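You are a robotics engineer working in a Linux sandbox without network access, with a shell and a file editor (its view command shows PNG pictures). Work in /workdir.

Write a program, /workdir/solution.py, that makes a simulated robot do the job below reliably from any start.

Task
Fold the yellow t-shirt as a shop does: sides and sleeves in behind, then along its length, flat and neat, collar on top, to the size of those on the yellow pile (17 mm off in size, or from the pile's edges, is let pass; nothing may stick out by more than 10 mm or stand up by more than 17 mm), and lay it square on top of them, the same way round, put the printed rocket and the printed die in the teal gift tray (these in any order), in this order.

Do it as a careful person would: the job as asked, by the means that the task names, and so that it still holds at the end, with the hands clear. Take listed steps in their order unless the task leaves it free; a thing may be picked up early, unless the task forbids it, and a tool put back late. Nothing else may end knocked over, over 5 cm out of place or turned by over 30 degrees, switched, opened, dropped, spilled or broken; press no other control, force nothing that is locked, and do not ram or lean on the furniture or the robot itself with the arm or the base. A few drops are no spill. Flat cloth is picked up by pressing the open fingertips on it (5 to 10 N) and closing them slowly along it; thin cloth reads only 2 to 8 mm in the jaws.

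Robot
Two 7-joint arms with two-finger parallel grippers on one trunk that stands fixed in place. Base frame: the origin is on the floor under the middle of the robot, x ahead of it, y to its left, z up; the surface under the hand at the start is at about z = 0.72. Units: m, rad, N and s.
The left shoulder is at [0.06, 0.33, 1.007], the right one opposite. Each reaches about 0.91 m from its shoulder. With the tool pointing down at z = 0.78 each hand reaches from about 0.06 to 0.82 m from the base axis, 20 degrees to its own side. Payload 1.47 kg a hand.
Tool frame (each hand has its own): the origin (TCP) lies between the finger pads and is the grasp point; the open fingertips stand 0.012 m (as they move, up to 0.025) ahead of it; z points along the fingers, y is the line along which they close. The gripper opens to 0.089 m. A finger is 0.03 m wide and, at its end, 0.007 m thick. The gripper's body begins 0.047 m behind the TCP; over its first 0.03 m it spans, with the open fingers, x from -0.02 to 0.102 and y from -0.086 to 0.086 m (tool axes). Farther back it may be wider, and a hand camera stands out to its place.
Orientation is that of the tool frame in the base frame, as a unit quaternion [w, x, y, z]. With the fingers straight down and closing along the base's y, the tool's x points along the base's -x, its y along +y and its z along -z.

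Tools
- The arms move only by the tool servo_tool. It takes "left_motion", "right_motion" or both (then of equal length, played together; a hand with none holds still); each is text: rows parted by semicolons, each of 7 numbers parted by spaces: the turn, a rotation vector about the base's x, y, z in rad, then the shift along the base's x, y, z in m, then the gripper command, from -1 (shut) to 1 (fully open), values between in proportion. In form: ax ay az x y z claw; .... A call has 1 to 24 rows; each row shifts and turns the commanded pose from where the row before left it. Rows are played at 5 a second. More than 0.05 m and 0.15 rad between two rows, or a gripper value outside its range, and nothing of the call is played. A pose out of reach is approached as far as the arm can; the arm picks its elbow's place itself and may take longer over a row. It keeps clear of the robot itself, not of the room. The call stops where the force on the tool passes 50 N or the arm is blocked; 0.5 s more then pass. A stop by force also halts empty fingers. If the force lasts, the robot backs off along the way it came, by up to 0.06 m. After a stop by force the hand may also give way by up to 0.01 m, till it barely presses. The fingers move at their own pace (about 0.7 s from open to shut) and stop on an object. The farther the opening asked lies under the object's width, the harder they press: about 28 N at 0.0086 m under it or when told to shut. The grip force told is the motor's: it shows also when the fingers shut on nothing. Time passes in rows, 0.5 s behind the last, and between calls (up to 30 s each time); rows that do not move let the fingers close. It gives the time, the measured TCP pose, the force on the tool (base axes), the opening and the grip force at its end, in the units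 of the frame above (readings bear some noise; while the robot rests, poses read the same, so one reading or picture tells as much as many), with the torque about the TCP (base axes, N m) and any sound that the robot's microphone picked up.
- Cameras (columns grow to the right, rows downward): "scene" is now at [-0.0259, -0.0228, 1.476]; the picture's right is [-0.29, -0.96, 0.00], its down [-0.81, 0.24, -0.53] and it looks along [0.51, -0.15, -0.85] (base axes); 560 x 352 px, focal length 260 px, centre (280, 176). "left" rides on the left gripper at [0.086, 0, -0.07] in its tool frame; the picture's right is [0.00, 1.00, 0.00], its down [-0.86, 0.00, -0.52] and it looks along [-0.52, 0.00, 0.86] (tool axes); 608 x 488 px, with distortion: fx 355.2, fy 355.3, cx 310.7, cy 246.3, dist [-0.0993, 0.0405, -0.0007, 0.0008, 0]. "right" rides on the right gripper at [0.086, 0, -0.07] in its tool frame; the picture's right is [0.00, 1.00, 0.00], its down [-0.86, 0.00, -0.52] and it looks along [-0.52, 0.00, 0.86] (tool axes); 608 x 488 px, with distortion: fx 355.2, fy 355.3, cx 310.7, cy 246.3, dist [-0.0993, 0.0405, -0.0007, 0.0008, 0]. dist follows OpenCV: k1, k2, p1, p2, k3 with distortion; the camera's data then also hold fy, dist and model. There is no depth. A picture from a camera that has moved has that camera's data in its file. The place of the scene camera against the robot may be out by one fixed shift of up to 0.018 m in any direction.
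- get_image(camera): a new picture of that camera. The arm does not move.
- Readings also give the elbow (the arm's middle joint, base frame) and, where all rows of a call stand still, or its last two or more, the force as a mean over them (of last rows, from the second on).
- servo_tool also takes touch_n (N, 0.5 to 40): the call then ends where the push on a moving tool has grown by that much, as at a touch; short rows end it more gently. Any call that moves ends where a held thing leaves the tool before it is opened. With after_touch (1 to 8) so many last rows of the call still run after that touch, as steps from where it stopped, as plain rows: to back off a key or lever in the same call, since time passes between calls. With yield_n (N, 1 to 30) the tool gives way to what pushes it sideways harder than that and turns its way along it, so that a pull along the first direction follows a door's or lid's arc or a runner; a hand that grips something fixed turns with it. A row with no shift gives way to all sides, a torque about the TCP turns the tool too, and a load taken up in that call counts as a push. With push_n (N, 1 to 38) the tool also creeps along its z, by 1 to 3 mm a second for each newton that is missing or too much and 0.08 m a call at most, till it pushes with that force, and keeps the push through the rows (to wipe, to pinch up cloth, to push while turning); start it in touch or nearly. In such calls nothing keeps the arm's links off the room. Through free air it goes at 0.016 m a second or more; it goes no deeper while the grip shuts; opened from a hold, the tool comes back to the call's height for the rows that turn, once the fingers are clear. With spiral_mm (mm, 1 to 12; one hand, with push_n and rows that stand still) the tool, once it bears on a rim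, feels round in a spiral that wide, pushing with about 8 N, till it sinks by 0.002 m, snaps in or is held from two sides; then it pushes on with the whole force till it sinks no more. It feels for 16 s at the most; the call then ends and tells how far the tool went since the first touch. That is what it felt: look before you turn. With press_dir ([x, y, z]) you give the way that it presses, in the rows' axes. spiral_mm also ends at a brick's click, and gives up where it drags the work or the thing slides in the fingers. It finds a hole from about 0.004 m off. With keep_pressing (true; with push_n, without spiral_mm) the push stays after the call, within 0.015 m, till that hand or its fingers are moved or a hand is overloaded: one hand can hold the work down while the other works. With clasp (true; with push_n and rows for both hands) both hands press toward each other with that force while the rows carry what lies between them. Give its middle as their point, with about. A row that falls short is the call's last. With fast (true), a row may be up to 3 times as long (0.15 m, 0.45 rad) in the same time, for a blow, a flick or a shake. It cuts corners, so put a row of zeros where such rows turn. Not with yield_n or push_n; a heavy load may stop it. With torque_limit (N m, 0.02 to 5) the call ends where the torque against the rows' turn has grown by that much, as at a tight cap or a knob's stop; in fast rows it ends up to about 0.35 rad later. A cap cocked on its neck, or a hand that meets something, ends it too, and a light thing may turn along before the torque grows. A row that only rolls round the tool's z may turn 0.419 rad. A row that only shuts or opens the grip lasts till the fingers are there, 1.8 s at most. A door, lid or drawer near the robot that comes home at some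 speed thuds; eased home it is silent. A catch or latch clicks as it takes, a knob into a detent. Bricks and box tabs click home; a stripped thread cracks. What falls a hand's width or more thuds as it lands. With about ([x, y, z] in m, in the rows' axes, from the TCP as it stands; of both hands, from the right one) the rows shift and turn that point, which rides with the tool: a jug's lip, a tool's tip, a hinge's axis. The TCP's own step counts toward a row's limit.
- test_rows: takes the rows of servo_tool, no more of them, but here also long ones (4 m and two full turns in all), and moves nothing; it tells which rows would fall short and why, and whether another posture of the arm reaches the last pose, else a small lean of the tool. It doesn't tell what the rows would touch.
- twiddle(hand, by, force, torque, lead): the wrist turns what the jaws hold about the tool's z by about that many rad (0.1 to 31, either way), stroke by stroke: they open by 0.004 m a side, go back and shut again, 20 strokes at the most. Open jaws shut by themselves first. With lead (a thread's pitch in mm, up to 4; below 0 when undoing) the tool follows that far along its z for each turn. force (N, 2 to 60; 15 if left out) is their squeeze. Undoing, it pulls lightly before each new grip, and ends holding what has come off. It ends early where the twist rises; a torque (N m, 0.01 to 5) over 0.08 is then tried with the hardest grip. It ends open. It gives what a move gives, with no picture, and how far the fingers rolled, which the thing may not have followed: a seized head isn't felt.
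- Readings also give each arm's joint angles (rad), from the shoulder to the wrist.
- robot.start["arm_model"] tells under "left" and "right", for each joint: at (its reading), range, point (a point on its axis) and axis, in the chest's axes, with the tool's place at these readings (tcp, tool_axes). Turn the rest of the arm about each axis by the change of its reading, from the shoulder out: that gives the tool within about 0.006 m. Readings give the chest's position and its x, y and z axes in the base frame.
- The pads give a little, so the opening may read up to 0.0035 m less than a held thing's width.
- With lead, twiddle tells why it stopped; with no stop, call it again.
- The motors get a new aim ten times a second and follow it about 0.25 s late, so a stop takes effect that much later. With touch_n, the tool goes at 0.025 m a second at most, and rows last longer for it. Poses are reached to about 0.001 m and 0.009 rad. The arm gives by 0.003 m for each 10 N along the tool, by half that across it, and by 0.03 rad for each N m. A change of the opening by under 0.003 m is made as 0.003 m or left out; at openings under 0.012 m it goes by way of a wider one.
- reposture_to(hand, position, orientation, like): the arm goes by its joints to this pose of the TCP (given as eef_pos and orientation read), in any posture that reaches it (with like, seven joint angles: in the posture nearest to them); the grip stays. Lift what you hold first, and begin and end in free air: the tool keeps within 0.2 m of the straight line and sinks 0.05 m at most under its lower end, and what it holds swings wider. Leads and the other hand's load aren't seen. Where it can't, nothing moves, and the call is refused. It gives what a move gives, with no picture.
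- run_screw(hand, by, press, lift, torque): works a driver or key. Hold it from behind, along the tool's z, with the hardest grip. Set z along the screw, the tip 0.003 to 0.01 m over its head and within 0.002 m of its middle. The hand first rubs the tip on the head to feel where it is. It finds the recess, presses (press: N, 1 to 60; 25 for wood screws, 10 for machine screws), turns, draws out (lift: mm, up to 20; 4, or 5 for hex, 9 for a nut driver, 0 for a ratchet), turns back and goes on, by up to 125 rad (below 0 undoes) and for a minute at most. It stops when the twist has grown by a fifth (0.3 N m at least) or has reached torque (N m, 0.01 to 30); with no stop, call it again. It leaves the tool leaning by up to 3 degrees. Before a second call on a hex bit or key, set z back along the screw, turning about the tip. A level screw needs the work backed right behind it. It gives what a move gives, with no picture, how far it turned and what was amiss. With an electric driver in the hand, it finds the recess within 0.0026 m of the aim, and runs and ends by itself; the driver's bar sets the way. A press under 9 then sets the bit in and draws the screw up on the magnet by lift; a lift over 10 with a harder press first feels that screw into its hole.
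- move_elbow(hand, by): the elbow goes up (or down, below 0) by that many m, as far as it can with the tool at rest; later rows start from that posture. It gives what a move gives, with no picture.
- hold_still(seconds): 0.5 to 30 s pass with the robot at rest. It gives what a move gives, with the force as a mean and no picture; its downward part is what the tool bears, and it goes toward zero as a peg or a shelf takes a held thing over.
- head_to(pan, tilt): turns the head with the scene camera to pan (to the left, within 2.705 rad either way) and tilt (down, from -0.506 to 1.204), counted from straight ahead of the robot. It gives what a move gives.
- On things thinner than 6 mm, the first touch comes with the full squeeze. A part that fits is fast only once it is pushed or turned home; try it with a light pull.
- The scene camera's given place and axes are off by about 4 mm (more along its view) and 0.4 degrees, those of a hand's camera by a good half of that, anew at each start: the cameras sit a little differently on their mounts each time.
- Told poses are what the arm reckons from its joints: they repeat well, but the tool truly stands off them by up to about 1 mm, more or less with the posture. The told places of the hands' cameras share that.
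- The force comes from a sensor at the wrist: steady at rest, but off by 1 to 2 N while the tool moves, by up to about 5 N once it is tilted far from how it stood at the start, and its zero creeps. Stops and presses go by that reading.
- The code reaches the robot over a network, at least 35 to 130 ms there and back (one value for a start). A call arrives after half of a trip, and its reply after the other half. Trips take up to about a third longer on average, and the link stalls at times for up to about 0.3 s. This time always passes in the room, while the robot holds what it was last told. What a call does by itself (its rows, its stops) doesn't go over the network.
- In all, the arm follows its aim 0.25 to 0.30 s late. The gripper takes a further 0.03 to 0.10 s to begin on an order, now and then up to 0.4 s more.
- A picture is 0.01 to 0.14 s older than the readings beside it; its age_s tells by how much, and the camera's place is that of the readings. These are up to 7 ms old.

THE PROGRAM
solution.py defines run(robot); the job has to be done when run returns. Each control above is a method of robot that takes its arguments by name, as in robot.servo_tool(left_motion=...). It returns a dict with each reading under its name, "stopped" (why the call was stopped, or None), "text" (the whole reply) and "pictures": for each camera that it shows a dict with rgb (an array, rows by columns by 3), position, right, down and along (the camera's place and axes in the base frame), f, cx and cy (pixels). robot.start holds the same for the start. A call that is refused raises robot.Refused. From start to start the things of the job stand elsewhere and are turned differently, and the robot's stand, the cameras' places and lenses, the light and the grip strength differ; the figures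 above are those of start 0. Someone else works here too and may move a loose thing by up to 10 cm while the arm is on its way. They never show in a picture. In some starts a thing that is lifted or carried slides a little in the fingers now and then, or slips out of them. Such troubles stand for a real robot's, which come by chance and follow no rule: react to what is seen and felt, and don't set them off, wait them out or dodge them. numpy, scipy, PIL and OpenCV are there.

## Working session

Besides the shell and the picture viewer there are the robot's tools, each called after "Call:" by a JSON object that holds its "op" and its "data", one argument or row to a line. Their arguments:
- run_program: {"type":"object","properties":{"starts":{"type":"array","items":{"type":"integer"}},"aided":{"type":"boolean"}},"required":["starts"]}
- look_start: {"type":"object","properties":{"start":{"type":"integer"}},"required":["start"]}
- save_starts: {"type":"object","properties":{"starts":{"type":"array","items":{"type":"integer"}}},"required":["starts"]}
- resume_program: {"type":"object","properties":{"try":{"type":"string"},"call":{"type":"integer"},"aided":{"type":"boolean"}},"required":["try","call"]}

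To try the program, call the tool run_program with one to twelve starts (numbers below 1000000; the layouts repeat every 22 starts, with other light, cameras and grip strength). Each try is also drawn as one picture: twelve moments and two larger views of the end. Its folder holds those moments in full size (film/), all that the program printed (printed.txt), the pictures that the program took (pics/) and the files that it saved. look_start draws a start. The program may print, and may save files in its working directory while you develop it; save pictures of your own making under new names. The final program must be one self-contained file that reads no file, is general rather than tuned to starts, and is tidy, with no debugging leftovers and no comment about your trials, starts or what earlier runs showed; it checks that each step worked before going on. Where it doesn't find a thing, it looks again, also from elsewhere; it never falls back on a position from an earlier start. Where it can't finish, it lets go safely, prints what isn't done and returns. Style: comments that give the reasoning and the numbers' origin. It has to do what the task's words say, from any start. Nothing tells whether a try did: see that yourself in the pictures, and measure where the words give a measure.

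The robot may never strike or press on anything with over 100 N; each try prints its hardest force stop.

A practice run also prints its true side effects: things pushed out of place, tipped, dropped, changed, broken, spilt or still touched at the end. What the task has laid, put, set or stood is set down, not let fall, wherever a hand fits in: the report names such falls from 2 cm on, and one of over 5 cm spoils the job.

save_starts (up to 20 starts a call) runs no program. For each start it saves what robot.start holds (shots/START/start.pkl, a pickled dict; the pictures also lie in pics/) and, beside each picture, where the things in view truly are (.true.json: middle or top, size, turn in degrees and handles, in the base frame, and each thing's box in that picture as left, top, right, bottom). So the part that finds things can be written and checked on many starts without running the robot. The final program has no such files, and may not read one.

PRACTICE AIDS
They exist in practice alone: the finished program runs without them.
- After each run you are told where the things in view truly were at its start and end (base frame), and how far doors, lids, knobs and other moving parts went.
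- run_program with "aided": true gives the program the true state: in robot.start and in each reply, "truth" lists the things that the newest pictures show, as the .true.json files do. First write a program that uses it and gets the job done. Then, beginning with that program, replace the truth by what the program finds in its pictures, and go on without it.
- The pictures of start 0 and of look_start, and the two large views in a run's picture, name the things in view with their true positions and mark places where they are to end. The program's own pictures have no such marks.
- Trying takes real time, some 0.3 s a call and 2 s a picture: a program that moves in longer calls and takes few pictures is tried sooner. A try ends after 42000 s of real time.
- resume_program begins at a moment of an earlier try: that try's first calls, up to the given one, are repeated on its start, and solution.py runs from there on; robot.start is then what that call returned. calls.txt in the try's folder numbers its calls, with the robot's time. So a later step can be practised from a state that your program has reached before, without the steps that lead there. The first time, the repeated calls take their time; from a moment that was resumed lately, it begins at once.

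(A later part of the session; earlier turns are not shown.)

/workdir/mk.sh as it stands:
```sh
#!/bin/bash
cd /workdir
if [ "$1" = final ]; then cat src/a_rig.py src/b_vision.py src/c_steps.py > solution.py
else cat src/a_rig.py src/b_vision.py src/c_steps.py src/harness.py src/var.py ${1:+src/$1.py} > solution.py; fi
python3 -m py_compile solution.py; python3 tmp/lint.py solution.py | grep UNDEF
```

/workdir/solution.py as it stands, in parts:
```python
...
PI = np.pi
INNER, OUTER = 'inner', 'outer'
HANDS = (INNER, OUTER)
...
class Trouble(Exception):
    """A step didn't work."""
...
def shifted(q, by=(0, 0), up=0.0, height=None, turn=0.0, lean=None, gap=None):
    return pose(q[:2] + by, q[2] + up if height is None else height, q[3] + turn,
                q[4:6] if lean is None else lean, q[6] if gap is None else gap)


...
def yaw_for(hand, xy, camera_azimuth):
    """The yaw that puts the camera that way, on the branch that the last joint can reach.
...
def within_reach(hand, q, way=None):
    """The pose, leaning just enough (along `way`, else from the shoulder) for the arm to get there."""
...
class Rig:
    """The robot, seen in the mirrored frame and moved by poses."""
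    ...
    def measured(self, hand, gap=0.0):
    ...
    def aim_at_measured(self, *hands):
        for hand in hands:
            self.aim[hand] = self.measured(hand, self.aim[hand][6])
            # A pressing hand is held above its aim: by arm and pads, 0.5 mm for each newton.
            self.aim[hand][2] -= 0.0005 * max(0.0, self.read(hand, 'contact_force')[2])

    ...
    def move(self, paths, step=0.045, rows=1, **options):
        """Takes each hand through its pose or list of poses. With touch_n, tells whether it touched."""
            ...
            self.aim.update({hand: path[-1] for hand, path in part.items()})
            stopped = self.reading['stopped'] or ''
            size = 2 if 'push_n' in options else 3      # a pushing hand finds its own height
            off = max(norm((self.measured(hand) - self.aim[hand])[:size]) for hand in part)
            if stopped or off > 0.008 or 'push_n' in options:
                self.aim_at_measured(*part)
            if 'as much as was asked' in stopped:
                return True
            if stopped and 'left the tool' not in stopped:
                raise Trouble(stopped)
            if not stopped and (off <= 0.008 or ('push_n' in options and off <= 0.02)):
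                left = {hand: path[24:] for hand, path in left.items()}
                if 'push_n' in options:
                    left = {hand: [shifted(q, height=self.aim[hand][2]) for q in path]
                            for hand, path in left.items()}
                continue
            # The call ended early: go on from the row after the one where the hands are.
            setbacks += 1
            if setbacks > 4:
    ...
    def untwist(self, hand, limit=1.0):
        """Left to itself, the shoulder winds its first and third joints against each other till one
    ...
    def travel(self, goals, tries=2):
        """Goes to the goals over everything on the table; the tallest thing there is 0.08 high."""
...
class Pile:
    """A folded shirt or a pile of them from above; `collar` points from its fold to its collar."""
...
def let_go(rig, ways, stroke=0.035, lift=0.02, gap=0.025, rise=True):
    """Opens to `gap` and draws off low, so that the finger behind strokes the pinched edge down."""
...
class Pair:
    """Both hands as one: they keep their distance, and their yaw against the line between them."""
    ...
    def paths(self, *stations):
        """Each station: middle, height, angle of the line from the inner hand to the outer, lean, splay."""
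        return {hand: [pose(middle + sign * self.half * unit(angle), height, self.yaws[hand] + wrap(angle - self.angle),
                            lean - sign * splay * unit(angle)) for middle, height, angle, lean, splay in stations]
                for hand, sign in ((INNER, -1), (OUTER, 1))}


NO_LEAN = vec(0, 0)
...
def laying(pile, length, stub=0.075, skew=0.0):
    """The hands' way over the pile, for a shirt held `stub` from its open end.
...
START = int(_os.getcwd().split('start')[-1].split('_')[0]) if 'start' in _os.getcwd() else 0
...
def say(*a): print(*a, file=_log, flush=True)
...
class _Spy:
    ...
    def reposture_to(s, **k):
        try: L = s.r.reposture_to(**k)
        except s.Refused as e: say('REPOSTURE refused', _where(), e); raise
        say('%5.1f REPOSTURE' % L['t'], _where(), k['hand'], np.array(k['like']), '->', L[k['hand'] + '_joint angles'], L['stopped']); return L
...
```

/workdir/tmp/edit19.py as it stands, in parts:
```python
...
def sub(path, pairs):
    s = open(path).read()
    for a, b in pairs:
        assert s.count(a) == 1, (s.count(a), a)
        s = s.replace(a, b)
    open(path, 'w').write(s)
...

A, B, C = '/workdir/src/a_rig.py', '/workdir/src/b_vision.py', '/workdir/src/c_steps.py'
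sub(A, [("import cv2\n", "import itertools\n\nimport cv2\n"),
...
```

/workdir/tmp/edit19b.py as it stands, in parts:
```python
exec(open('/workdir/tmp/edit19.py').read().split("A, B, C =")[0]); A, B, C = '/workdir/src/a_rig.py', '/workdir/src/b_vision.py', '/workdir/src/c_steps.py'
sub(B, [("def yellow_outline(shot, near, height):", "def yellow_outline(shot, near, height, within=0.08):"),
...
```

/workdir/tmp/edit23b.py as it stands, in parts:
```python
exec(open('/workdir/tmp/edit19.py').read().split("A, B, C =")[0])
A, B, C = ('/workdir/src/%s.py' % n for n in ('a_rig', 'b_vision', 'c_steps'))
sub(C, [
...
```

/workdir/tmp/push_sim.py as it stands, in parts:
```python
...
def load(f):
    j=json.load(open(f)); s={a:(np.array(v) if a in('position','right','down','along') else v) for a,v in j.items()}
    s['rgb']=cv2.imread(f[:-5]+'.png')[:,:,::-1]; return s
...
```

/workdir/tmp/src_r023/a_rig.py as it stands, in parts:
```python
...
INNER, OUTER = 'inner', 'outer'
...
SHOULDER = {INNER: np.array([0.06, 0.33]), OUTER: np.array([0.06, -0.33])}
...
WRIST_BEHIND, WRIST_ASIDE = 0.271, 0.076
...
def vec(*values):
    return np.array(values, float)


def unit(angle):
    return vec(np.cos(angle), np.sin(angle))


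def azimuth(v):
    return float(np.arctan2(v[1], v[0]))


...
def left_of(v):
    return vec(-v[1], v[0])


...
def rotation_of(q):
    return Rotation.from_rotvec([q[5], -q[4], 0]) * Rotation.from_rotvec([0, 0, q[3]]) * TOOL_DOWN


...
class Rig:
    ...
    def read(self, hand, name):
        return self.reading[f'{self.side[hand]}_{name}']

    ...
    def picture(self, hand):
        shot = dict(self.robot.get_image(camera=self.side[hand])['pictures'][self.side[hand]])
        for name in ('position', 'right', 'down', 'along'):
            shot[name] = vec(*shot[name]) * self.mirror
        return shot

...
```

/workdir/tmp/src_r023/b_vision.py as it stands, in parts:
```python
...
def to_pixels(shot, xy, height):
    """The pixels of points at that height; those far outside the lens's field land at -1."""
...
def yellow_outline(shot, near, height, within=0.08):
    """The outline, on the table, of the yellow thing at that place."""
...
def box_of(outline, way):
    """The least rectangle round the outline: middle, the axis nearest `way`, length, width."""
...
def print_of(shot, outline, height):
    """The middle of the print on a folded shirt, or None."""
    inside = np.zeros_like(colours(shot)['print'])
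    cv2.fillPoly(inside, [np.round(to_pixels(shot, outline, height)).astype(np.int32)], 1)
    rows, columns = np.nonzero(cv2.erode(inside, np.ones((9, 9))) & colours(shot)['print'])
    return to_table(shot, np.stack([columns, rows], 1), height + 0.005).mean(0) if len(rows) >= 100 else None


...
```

View /workdir/tmp/o.png

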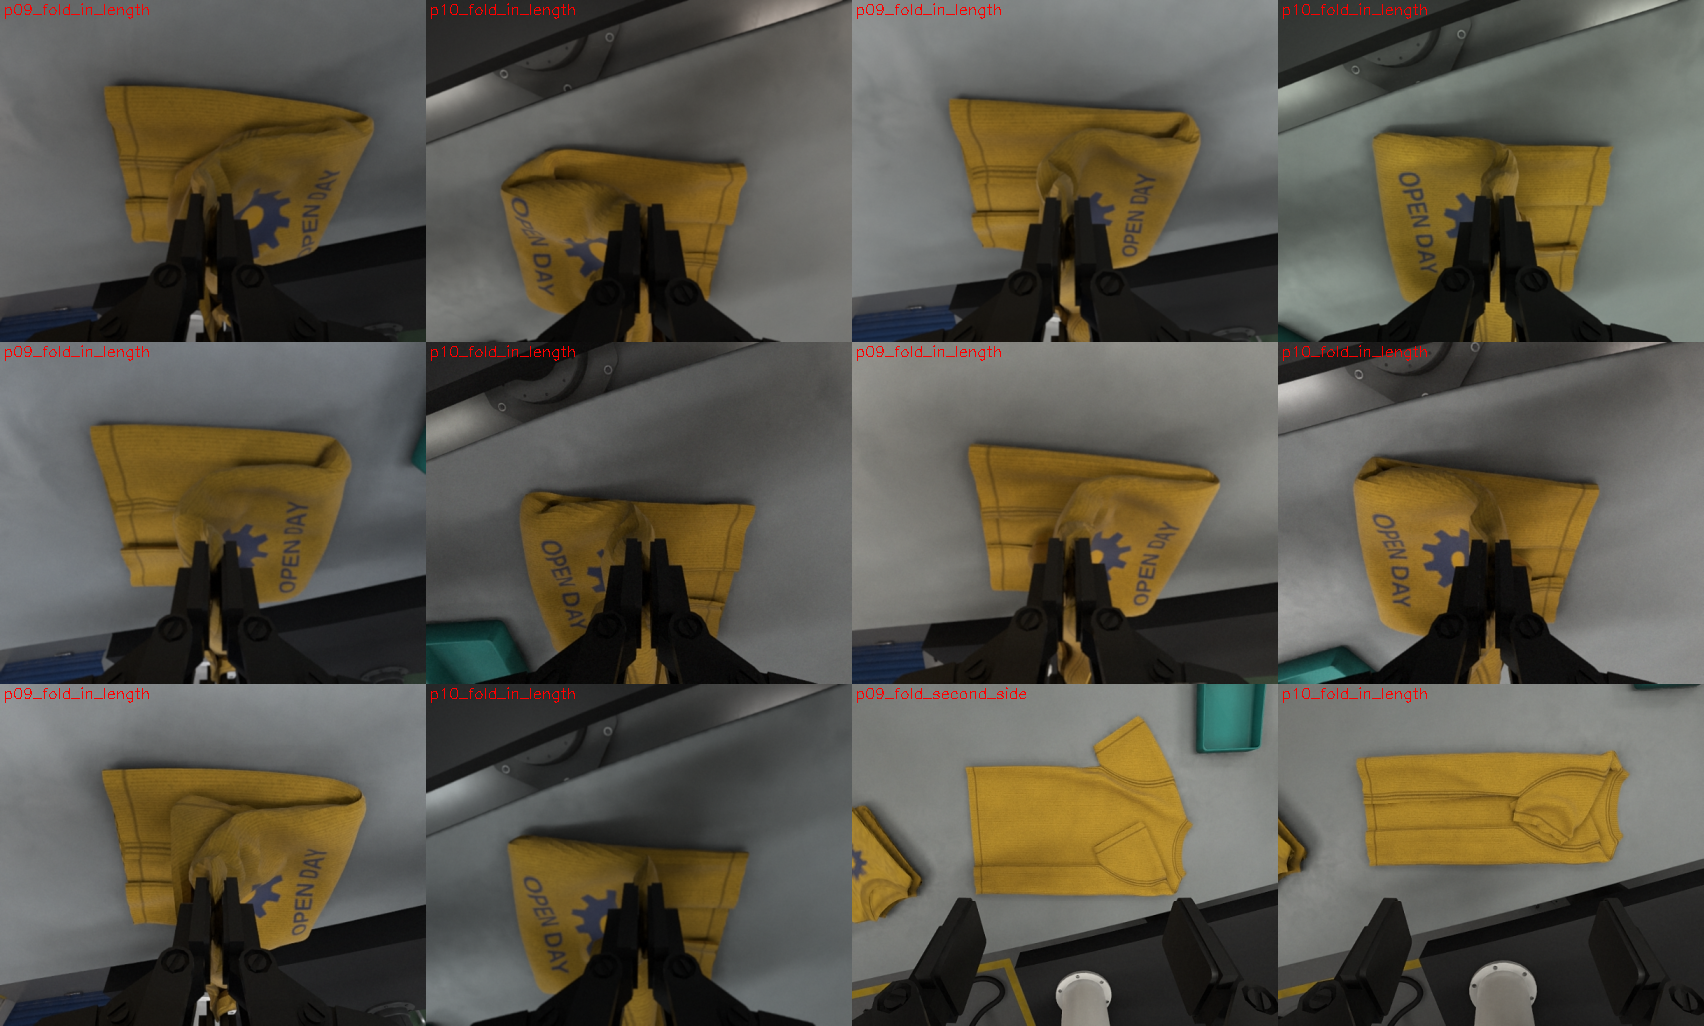

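```bash
cd /workdir; cat tmp/fin.py; cat > tmp/pk.py <<'EOF'
"""pk.py OUT PATTERN INDEX cols dirs... : metric, aligned top views of the INDEXth picture matching PATTERN"""
import sys, glob, json, re, numpy as np, cv2
sys.path.insert(0,'/workdir/tmp')
exec(open('/workdir/src/a_rig.py').read()); exec(open('/workdir/src/b_vision.py').read())
out, pat, idx, cols = sys.argv[1], sys.argv[2], int(sys.argv[3]), int(sys.argv[4])
tiles=[]
for d in sys.argv[5:]:
    fs=sorted(glob.glob(d+'/p*'+pat+'.png'))
    if not fs or len(fs)<=idx: continue
    f=fs[idx]; shot=json.load(open(f[:-4]+'.json')); shot['rgb']=cv2.imread(f)[:,:,::-1]
    for k in ('position','right','down','along'): shot[k]=np.array(shot[k])*(1,shot['mirror'],1)
    h=0.009 if 'folded' in pat else 0.054
    o=yellow_outline(shot,shot['position'][:2],h,0.3)
    way=vec(0,1) if idx==0 and 'lay' not in pat else vec(1,0)
    mark=print_of(shot,o,h)
    m,a,L,W=box_of(o,way)
    if 'pile' in pat.split('-')[-1] and mark is not None: m,a,L,W=box_of(o,mark-m)
    s=np.arange(-.15,.15,.0008); t=np.arange(-.13,.13,.0008)
    g=m+a*(-s)[:,None,None]+left_of(a)*(-t)[None,:,None]
    im=cv2.remap(shot['rgb'],to_pixels(shot,g,h),None,cv2.INTER_LINEAR)[:,:,::-1].copy()
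    im=np.clip(im*1.25,0,255).astype(np.uint8)
    st=int(d.split('start')[-1])
    cv2.putText(im,'%d L%d %.0fx%.0f'%(st,st%22,L*1e3,W*1e3)+('' if mark is None else ' p%.0f'%((mark-m)@left_of(a)*1e3)),(3,14),0,.5,(0,0,255),1)
    tiles.append(im)
while len(tiles)%cols: tiles.append(tiles[0]*0)
cv2.imwrite(out,np.vstack([np.hstack(tiles[i:i+cols]) for i in range(0,len(tiles),cols)]))
EOF
python3 tmp/pk.py tmp/o.png onto_pile-see_folded 0 6 runs/021_start{222,223,224,226,229,230,236,240} runs/023_start{237,246,251} runs/021_start{220,228} runs/023_start{221,231,232,233,234,239,241,247,249}
```

```text
"""fin.py out run starts [cols]: last picture of the pile, top view in the top pile shirt's frame (truth) or the seen box (no truth)"""
exec(open('/workdir/tmp/lies.py').read().split("if __name__")[0])
out,run,starts=sys.argv[1:4]; cols=int(sys.argv[4]) if len(sys.argv)>4 else 4; px=460; half=.15; tiles=[]
for s in starts.split(','):
    fs=[f for f in sorted(glob.glob(f'/workdir/runs/{run}_start{s}/p*.json')) if 'see_pile' in f]
    if not fs: continue
    for f in fs[::-1]:
        shot,m=load(f); T=shot['truth'] or []; p=[t for t in T if t['name'].startswith('folded')]
        if p or not T: break
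    if p:
        p=max(p,key=lambda t:t['centre'][2]); c=np.array(p['centre'][:2])*m[:2]; way=unit(np.radians(p['yaw']+90))*m[:2]
    else:
        o=yellow_outline(shot,shot['position'][:2],.058); mk=print_of(shot,o,.058); c=box_of(o,unit(0))[0]; c,way=box_of(o,c-mk if mk is not None else unit(0))[:2]
    u=np.linspace(half,-half,px); g=c+u[:,None,None]*way+u[None,:,None]*left_of(way)
    im=cv2.remap(shot['rgb'][:,:,::-1].copy(),to_pixels(shot,g,.058),None,cv2.INTER_CUBIC); im=np.clip(im*(170/np.percentile(im,85)),0,255).astype(np.uint8)
    P=lambda a,b:(int((half-b)/2/half*px),int((half-a)/2/half*px))
    cv2.rectangle(im,P(.1145,.0945),P(-.1145,-.0945),(255,0,0),1)
    t=[t for t in T if t['name']=='yellow t-shirt']
    if t:
        for q,col in [(q,(0,0,255)) for q in t[0]['corners']]+[(q,(0,160,0)) for q in t[0]['own_corners'][:2]]+[(t[0]['neck'],(255,0,255))]:
            e=np.array(q[:2])*m[:2]-c; cv2.circle(im,P(e@way,e@left_of(way)),3,col,-1)
    cv2.putText(im,f"{s} top {t[0]['top_z'] if t else ''}",(3,15),0,.55,(0,0,255),1); tiles.append(im)
while len(tiles)%cols: tiles.append(np.zeros((px,px,3),np.uint8))
cv2.imwrite(out,np.vstack([np.hstack(tiles[i:i+cols]) for i in range(0,len(tiles),cols)]))
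```

View /workdir/tmp/o.png

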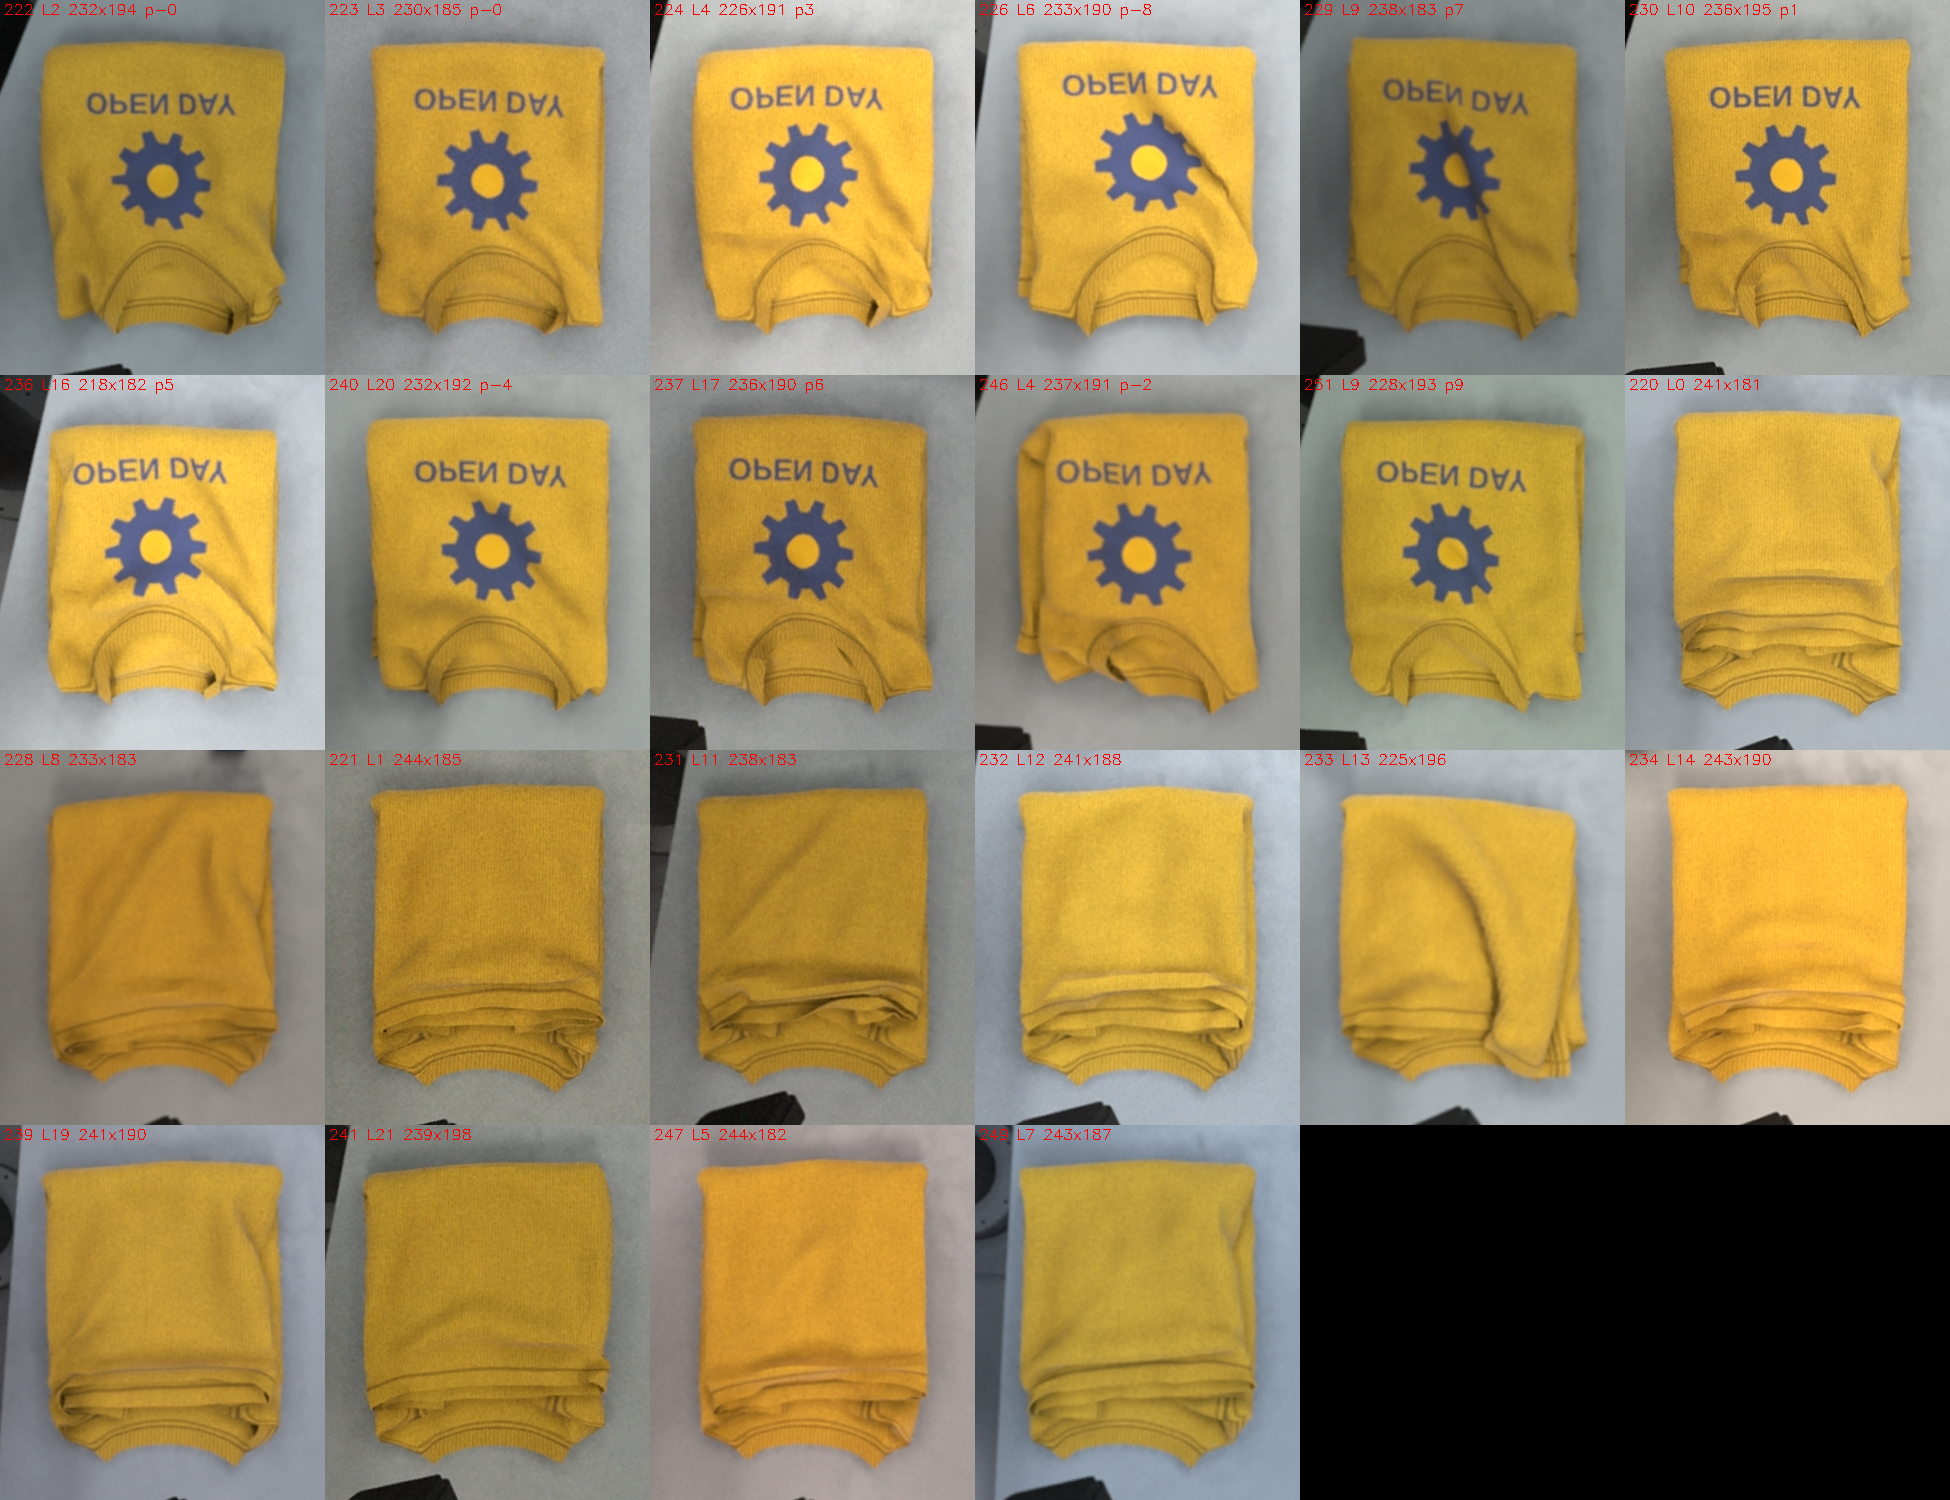

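```bash
cd /workdir; cat src/dry2.py; grep -n -B12 -A12 "blocked" runs/023_start237/log.txt | cut -c1-220 | head -70; grep -l "near the other" runs/0*/log.txt
```

```text
import re as _re
def run(robot):
    rig = Rig(robot)
    def test(paths):
        f = rig._fill_in(paths, 0.045, 1)
        t = robot.test_rows(**rig._rows(f))['text']
        m = _re.findall(r'row (\d+): ([^;]*); short by ([\d.]+)', t)
        return 'ok' if not m and 'short' not in t.replace('none', '') else (' '.join('%s:%s' % (a, c) for a, b, c in m[:4]) or t[:150])
    first = True
    for xI, yI, dx in [(0.525, 0.007, 0.135), (0.55, 0.025, 0.13), (0.44, -0.007, 0.135)]:
        for q1, q3 in ((0.7, -0.2), (1.1, -0.6), (0.2, 0.4)):
            O = pose((xI - dx, yI - 0.085), 0.14, 0.012, (0, -0.1), 0.0385)
            rig.travel({INNER: pose((xI, yI + .1), 0.2, 3.15, (0, -0.1)), OUTER: shifted(O, (-0.04, -0.1))})
            j = list(rig.read(INNER, 'joint angles')); j[0], j[2] = q1, q3
            try:
                rig.reading = robot.reposture_to(hand='left', position=list(rig.read(INNER, 'eef_pos')), orientation=list(rig.read(INNER, 'orientation')), like=j)
            except robot.Refused as e: print('refused', e)
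            rig.aim_at_measured(INNER)
            rig.move({INNER: [pose((xI, yI), 0.11, 3.15, (0, -0.1)), pose((xI, yI), 0.03, 3.15, (-0.24, -0.1))]})
            try: rig.move({OUTER: O})
            except Trouble as e: print(e)
            print('== I', xI, yI, dx, np.round(rig.read(INNER, 'joint angles'), 1), rig.read(INNER, 'elbow'), np.round(rig.read(OUTER, 'joint angles'), 1))
            G = shifted(O, (0, 0.103), height=0.012)
            for lean in ((-.24, -.1), (-.36, -.1), (-.48, -.1), (-.24, -.3), (-.36, -.3), (-.24, .1), (-.36, .1)):
                I = pose((xI, yI), 0.03, 3.15, lean)
                a = test({INNER: [I] * 4, OUTER: [O, shifted(G, height=.11), shifted(G, up=.05), G]})
                b = test({INNER: [I] * 4, OUTER: [O, shifted(O, height=.07), shifted(G, up=.05), G]})
                print('  ', lean, '| high:', a, '| low:', b)
            if first:
                print(robot.test_rows(**rig._rows(rig._fill_in({OUTER: [shifted(G, height=.11), G]}, .045, 1)))['text'][:600]); first = False
            rig.move({OUTER: shifted(O, (-0.04, -0.1))})
297-LOG yellow_area 0.0000
298-258.8 5979 onto_pile.lay_on_pile.carry n=16
299-      i [ 0.499 -0.298  0.237  2.019  0.271 -0.23 ] F=[1.0, 0.8, -0.2] o=0.0068 q=0.9 0.9 0.2 0.9 -0.3 1.1 -0.0 T=[-0.11, 0.14, 0.05]
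300-      o [ 0.563 -0.435  0.238 -4.265  0.065  0.189] F=[0.1, -0.1, -0.2] o=0.0072 q=-0.8 0.1 0.5 1.9 0.1 1.1 0.8 T=[0.03, 0.02, 0.06]
301-PIC p21_onto_pile-lay_on_pile
302-LOG print_of [ 0.426 -0.419]
303-261.4 6170 onto_pile.lay_on_pile.carry n=5
304-      i [ 0.449 -0.322  0.18   2.018  0.242 -0.169] F=[0.9, 0.8, 0.0] o=0.0068 q=1.0 0.9 0.2 0.9 -0.3 1.1 0.1 T=[-0.1, 0.12, 0.04]
305-      o [ 0.514 -0.46   0.181 -4.263  0.069  0.193] F=[-0.2, -0.2, -0.3] o=0.0072 q=-0.8 0.1 0.4 2.1 0.2 1.0 0.6 T=[0.04, -0.02, 0.05]
306-264.2 6390 onto_pile.lay_on_pile.carry n=9
307-      i [ 0.345 -0.371  0.074  2.019  0.313 -0.106] F=[-1.2, 1.3, -0.5] o=0.0068 q=1.2 1.1 0.1 0.9 -0.4 1.0 0.3 T=[-0.12, -0.09, 0.01]
308-      o [ 0.414 -0.509  0.077 -4.262  0.156  0.234] F=[-0.2, -0.1, 0.1] o=0.0072 q=-0.9 0.0 0.3 2.5 0.4 0.7 0.2 T=[0.05, 0.02, 0.04] 
309:   TEXT ['stops so far: 1', 'stopped in row 9 (left hand): the arm was blocked (arm near the other arm); the commanded pose is now the measured one']
310:TROUBLE Trouble ('stopped in row 9 (left hand): the arm was blocked (arm near the other arm); the commanded pose is now the measured one',) onto_pile.lay_on_pile.carry
311-Traceback (most recent call last):
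312-  File "solution.py", line 1368, in onto_pile
313-    attempt(fetch_and_lay)
314-    ~~~~~~~^^^^^^^^^^^^^^^
315-  File "solution.py", line 1496, in attempt
316-    return step(*arguments)
317-  File "solution.py", line 1364, in fetch_and_lay
318-    lay_on_pile(rig, box, top)
319-    ~~~~~~~~~~~^^^^^^^^^^^^^^^
320-  File "solution.py", line 1283, in lay_on_pile
321-    carry(rig, pair.paths(*way[3:]), step=0.025, aside=inward)
322-    ~~~~~^^^^^^^^^^^^^^^^^^^^^^^^^^^^^^^^^^^^^^^^^^^^^^^^^^^^^
323-  File "solution.py", line 794, in carry
324-    rig.move({hand: [within_reach(hand, q, aside if hand == INNER else None) for q in path]
325-    ~~~~~~~~^^^^^^^^^^^^^^^^^^^^^^^^^^^^^^^^^^^^^^^^^^^^^^^^^^^^^^^^^^^^^^^^^^^^^^^^^^^^^^^
326-              for hand, path in paths.items()}, **options)
327-              ^^^^^^^^^^^^^^^^^^^^^^^^^^^^^^^^^^^^^^^^^^^^
328-  File "solution.py", line 221, in move
329-    raise Trouble(stopped)
330:<run_path>.Trouble: stopped in row 9 (left hand): the arm was blocked (arm near the other arm); the commanded pose is now the measured one
331-266.1 6568 onto_pile.put_down.put_down n=4
332-      i [ 0.348 -0.371  0.056  2.024  0.317 -0.106] F=[-0.2, 0.6, 2.8] o=0.0072 q=1.2 1.1 0.1 0.9 -0.4 1.0 0.3 T=[0.01, 0.09, 0.03]
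333-      o [ 0.415 -0.508  0.054 -4.259  0.156  0.234] F=[-0.3, 0.6, 0.8] o=0.0072 q=-0.9 0.1 0.3 2.5 0.5 0.6 0.1 T=[-0.03, 0.0, 0.02] 
334-   TEXT ['stops so far: 1', "stopped in row 2 (right hand): the force on the tool changed by as much as was asked; the commanded pose now lies on the row's line, as far along as the tool got"]
335-268.8 6711 onto_pile.put_down.put_down n=3
336-      i [ 0.349 -0.37   0.056  2.024  0.316 -0.105] F=[0.7, 0.4, 0.4] o=0.0272 q=1.2 1.1 0.1 0.9 -0.4 1.0 0.3 T=[-0.07, 0.12, -0.01]
337-      o [ 0.414 -0.509  0.054 -4.26   0.156  0.234] F=[-0.3, 0.1, 0.1] o=0.0276 q=-0.9 0.1 0.3 2.5 0.5 0.6 0.1 T=[0.02, -0.04, 0.0] 
338-   TEXT ['stops so far: 1']
339-269.8 6750 onto_pile.put_down.put_down.rise n=2
340-      i [ 0.349 -0.369  0.13   2.024  0.326 -0.123] F=[0.8, 0.2, -0.4] o=0.0272 q=1.2 1.0 0.1 0.9 -0.4 1.1 0.3 T=[-0.04, 0.13, 0.0]
341-      o [ 0.414 -0.509  0.13  -4.26   0.158  0.233] F=[-0.2, -0.1, -0.4] o=0.0276 q=-0.9 -0.1 0.3 2.5 0.4 0.8 0.2 T=[0.01, -0.04, 0.01] 
342-   TEXT ['stops so far: 1']
--
431-    lay_on_pile(rig, box, top)
432-    ~~~~~~~~~~~^^^^^^^^^^^^^^^
433-  File "solution.py", line 1283, in lay_on_pile
434-    carry(rig, pair.paths(*way[3:]), step=0.025, aside=inward)
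435-    ~~~~~^^^^^^^^^^^^^^^^^^^^^^^^^^^^^^^^^^^^^^^^^^^^^^^^^^^^^
436-  File "solution.py", line 794, in carry
437-    rig.move({hand: [within_reach(hand, q, aside if hand == INNER else None) for q in path]
438-    ~~~~~~~~^^^^^^^^^^^^^^^^^^^^^^^^^^^^^^^^^^^^^^^^^^^^^^^^^^^^^^^^^^^^^^^^^^^^^^^^^^^^^^^
439-              for hand, path in paths.items()}, **options)
440-              ^^^^^^^^^^^^^^^^^^^^^^^^^^^^^^^^^^^^^^^^^^^^
441-  File "solution.py", line 221, in move
442-    raise Trouble(stopped)
443:<run_path>.Trouble: stopped in row 9 (left hand): the arm was blocked (arm near the other arm); the commanded pose is now the measured one
runs/011_start11/log.txt
runs/023_start237/log.txt
```

```bash
cd /workdir; cat > tmp/arms.py <<'EOF'
import re,glob,sys
exec(open('/workdir/src/a_rig.py').read())
def wr(q): return q[:2]-WRIST_BEHIND*rotation_of(q).apply([0,0,1])[:2]
def lat(i,o): return (wr(i)-SHOULDER[OUTER])@left_of(unit(azimuth(wr(o)-SHOULDER[OUTER])))
res=[]
for f in sorted(glob.glob('/workdir/runs/0*/log.txt')):
    if int(f.split('/')[-2][:3])<18: continue
    L=open(f).read().split('\n'); best=None
    for k,l in enumerate(L[:-2]):
        if ' n=' in l and L[k+1].startswith('      i') and L[k+2].startswith('      o'):
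            i,o=[vec(*map(float,re.search(r'\[(.*?)\]',L[k+j]).group(1).split()),0) for j in (1,2)]
            v=lat(i,o)
            if 'lay_on' in l and (best is None or v<best[0]): best=(v,f.split('/')[-2],l.split()[-2:],i[:3].round(2),o[:3].round(2),re.search(r'q=(.*?) T',L[k+2]).group(1))
    if best: res.append(best)
for r in sorted(res,key=lambda r:r[0])[:22]: print('%.3f'%r[0],*r[1:])
EOF
python3 tmp/arms.py
```

```text
0.068 023_start251 ['onto_pile.lay_on_pile.let_go', 'n=6'] [ 0.27 -0.38  0.06] [ 0.33 -0.53  0.07] 0.1 -0.2 -0.9 2.7 0.3 0.6 0.1
0.084 021_start229 ['onto_pile.lay_on_pile.let_go.rise', 'n=2'] [ 0.29 -0.36  0.13] [ 0.34 -0.5   0.13] -0.4 -0.4 -0.3 2.7 0.3 0.8 0.3
0.089 020_start207 ['onto_pile.lay_on_pile.let_go', 'n=6'] [ 0.3  -0.36  0.08] [ 0.35 -0.5   0.08] -0.4 -0.2 -0.3 2.7 0.5 0.7 0.1
0.093 019_start141 ['onto_pile.lay_on_pile.let_go', 'n=6'] [ 0.3  -0.37  0.07] [ 0.35 -0.51  0.07] -0.4 -0.1 -0.4 2.7 0.5 0.6 0.1
0.099 021_start236 ['onto_pile.lay_on_pile.let_go', 'n=6'] [ 0.31 -0.34  0.06] [ 0.37 -0.47  0.07] -0.3 -0.1 -0.3 2.7 0.5 0.6 0.1
0.099 023_start246 ['onto_pile.lay_on_pile.let_go', 'n=6'] [ 0.28 -0.37  0.06] [ 0.31 -0.53  0.07] -0.4 -0.2 -0.4 2.8 0.5 0.6 0.1
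0.100 021_start226 ['onto_pile.lay_on_pile.let_go', 'n=6'] [ 0.27 -0.33  0.07] [ 0.32 -0.48  0.07] -2.9 0.5 2.1 2.9 -0.2 0.5 0.7
0.103 018_start75 ['onto_pile.lay_on_pile.let_go.rise', 'n=2'] [ 0.29 -0.34  0.13] [ 0.34 -0.49  0.13] -0.5 -0.4 -0.2 2.7 0.4 0.8 0.2
0.106 019_start160 ['onto_pile.lay_on_pile.let_go', 'n=6'] [ 0.29 -0.34  0.07] [ 0.33 -0.48  0.07] -0.4 -0.3 -0.3 2.8 0.5 0.6 0.2
0.113 023_start237 ['onto_pile.lay_on_pile.carry', 'n=9'] [ 0.34 -0.37  0.07] [ 0.41 -0.51  0.08] -0.9 0.0 0.3 2.5 0.4 0.7 0.2
0.115 020_start209 ['onto_pile.lay_on_pile.carry', 'n=1'] [ 0.25 -0.44  0.23] [ 0.32 -0.58  0.24] -0.9 -0.2 0.2 2.2 -0.1 1.3 0.4
0.117 020_start198 ['onto_pile.lay_on_pile.carry', 'n=1'] [ 0.25 -0.41  0.23] [ 0.32 -0.55  0.24] -0.2 -0.3 -0.4 2.3 -0.2 1.4 0.6
0.120 021_start224 ['onto_pile.lay_on_pile.let_go.rise', 'n=2'] [ 0.31 -0.35  0.13] [ 0.34 -0.5   0.13] -0.7 -0.4 -0.1 2.7 0.4 0.8 0.3
0.121 018_start89 ['onto_pile.lay_on_pile.carry', 'n=2'] [ 0.25 -0.38  0.26] [ 0.32 -0.51  0.26] 0.2 -0.4 -0.6 2.3 -0.3 1.5 0.7
0.121 020_start199 ['onto_pile.lay_on_pile.carry', 'n=1'] [ 0.24 -0.38  0.24] [ 0.31 -0.51  0.24] -0.5 -0.4 -0.0 2.3 -0.1 1.4 0.5
0.122 019_start145 ['onto_pile.lay_on_pile.carry', 'n=24'] [ 0.25 -0.39  0.23] [ 0.32 -0.53  0.24] -2.4 0.8 2.1 2.2 -0.6 1.6 1.0
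0.124 018_start79 ['onto_pile.lay_on_pile.carry', 'n=2'] [ 0.25 -0.39  0.26] [ 0.31 -0.53  0.26] -1.0 -0.4 0.3 2.2 0.0 1.4 0.4
0.124 021_start220 ['onto_pile.lay_on_pile.carry', 'n=2'] [ 0.25 -0.38  0.24] [ 0.31 -0.51  0.24] -0.2 -0.4 -0.3 2.3 -0.2 1.4 0.7
0.130 018_start131 ['onto_pile.lay_on_pile.carry', 'n=24'] [ 0.26 -0.36  0.26] [ 0.32 -0.49  0.26] -0.1 -0.4 -0.3 2.3 -0.2 1.4 0.8
0.131 020_start213 ['onto_pile.lay_on_pile.carry', 'n=23'] [ 0.27 -0.39  0.23] [ 0.34 -0.52  0.24] -1.2 -0.3 0.5 2.2 0.1 1.4 0.4
0.132 019_start175 ['onto_pile.lay_on_pile.carry', 'n=2'] [ 0.27 -0.4   0.24] [ 0.34 -0.54  0.24] -0.3 -0.3 -0.2 2.2 -0.1 1.4 0.6
0.132 020_start202 ['onto_pile.lay_on_pile.let_go.rise', 'n=2'] [ 0.32 -0.35  0.13] [ 0.34 -0.5   0.13] -0.7 -0.4 0.0 2.8 0.5 0.8 0.3
```

```bash
cd /workdir; cat > tmp/edit24.py <<'EOF'
exec(open('/workdir/tmp/edit19.py').read().split("A, B, C =")[0])
A, B, C = ['/workdir/src/%s.py' % n for n in ('a_rig', 'b_vision', 'c_steps')]
sub(A, [("""            if stopped and 'left the tool' not in stopped:
                raise Trouble(stopped)
""", """            # A changed opening is judged by the caller; an arm that kept clear of the other touched nothing.
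            if stopped and 'left the tool' not in stopped and 'near the other arm' not in stopped:
                raise Trouble(stopped)
""")])
EOF
python3 tmp/edit24.py; cat > src/dry3.py <<'EOF'
def run(robot):
    robot = _Spy(robot); rig = Rig(robot)
    calls = []
    sv = robot.servo_tool
    def servo(**k):
        L = sv(**k); calls.append(L['stopped']); return L
    robot.__dict__['servo_tool'] = servo
    jobs = [(-1, x, y, a, tw) for x in (.41, .43, .45) for y in (-.36, -.39, -.42, -.45) for a in (4, 11, 18, 25) for tw in (-.7, 0, .7)]
    jobs += [(1, x, y, a, tw) for x in (.41, .44) for y in (-.36, -.40, -.435, -.465) for a in (11, 18, 25) for tw in (-.7, 0, .7)]
    k = [0, 1, 5, 7, 8, 11, 12, 13, 14, 15, 18, 19].index(START % 22)
    for facing, x, y, a, tw in jobs[k * len(jobs) // 12:(k + 1) * len(jobs) // 12]:
        pile = Pile(vec(x, y), unit(np.radians(a)) * facing)
        inward = left_of(pile.collar) * facing
        way = laying(pile, 0.235, 0.083 if facing > 0 else 0.072)
        pair = Pair(rig); pair.half = 0.076; pair.angle = way[0][2]
        pair.yaws = {h: yaw_for(h, pile.middle, pair.angle) for h in HANDS}
        note = []
        try:
            first = pair.paths((way[0][0] + vec(0.08 if facing > 0 else 0, 0.1), 0.26, way[0][2], NO_LEAN, 0.25))
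            rig.travel({h: within_reach(h, first[h][0]) for h in HANDS})
            rig.untwist(INNER, 0.3)
            q = rig.measured(OUTER); j = vec(*rig.read(OUTER, 'joint angles')); ahead = azimuth(q[:2] - SHOULDER[OUTER])
            like = [ahead + tw, j[1], -tw, j[3], 0, j[5], ahead - q[3] - PI]
            try: rig.reading = robot.reposture_to(hand='right', position=list(rig.read(OUTER, 'eef_pos')), orientation=list(rig.read(OUTER, 'orientation')), like=[float(v) for v in like])
            except robot.Refused: note.append('refused')
            rig.aim_at_measured(OUTER)
            for name, part, step in (('0', way[:1], .03), ('1', way[1:3], .025), ('2', way[3:], .025), ('r', None, 0)):
                del calls[:]
                try:
                    if part: rig.move({h: [within_reach(h, q, inward if h == INNER else None) for q in p] for h, p in pair.paths(*part).items()}, step=step)
                    else: let_go(rig, {h: pile.collar for h in HANDS}, 0.06, 0.01, 0.05, rise=False)
                finally:
                    if len(calls) > 1 or any(calls): note.append(name + ':' + ''.join('B' if c else '.' for c in calls))
                    if name == '1': note.append('q%.1f,%.1f' % tuple(rig.read(OUTER, 'joint angles')[:2]))
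        except Trouble as e:
            note.append('FAIL ' + str(e)[:30])
        say('RES', facing, x, y, a, tw, *note)
        try: rig.move({INNER: within_reach(INNER, shifted(rig.aim[INNER], (0.03, 0.08), height=0.2, gap=0)), OUTER: shifted(rig.aim[OUTER], (0.03, 0), height=0.2, gap=0)})
        except Trouble: pass
Trouble.__init__ = _tinit
EOF
./mk.sh dry3; grep -n "^def laying" solution.py
```

```text
1036:def laying(pile, length, stub=0.075, skew=0.0):
```

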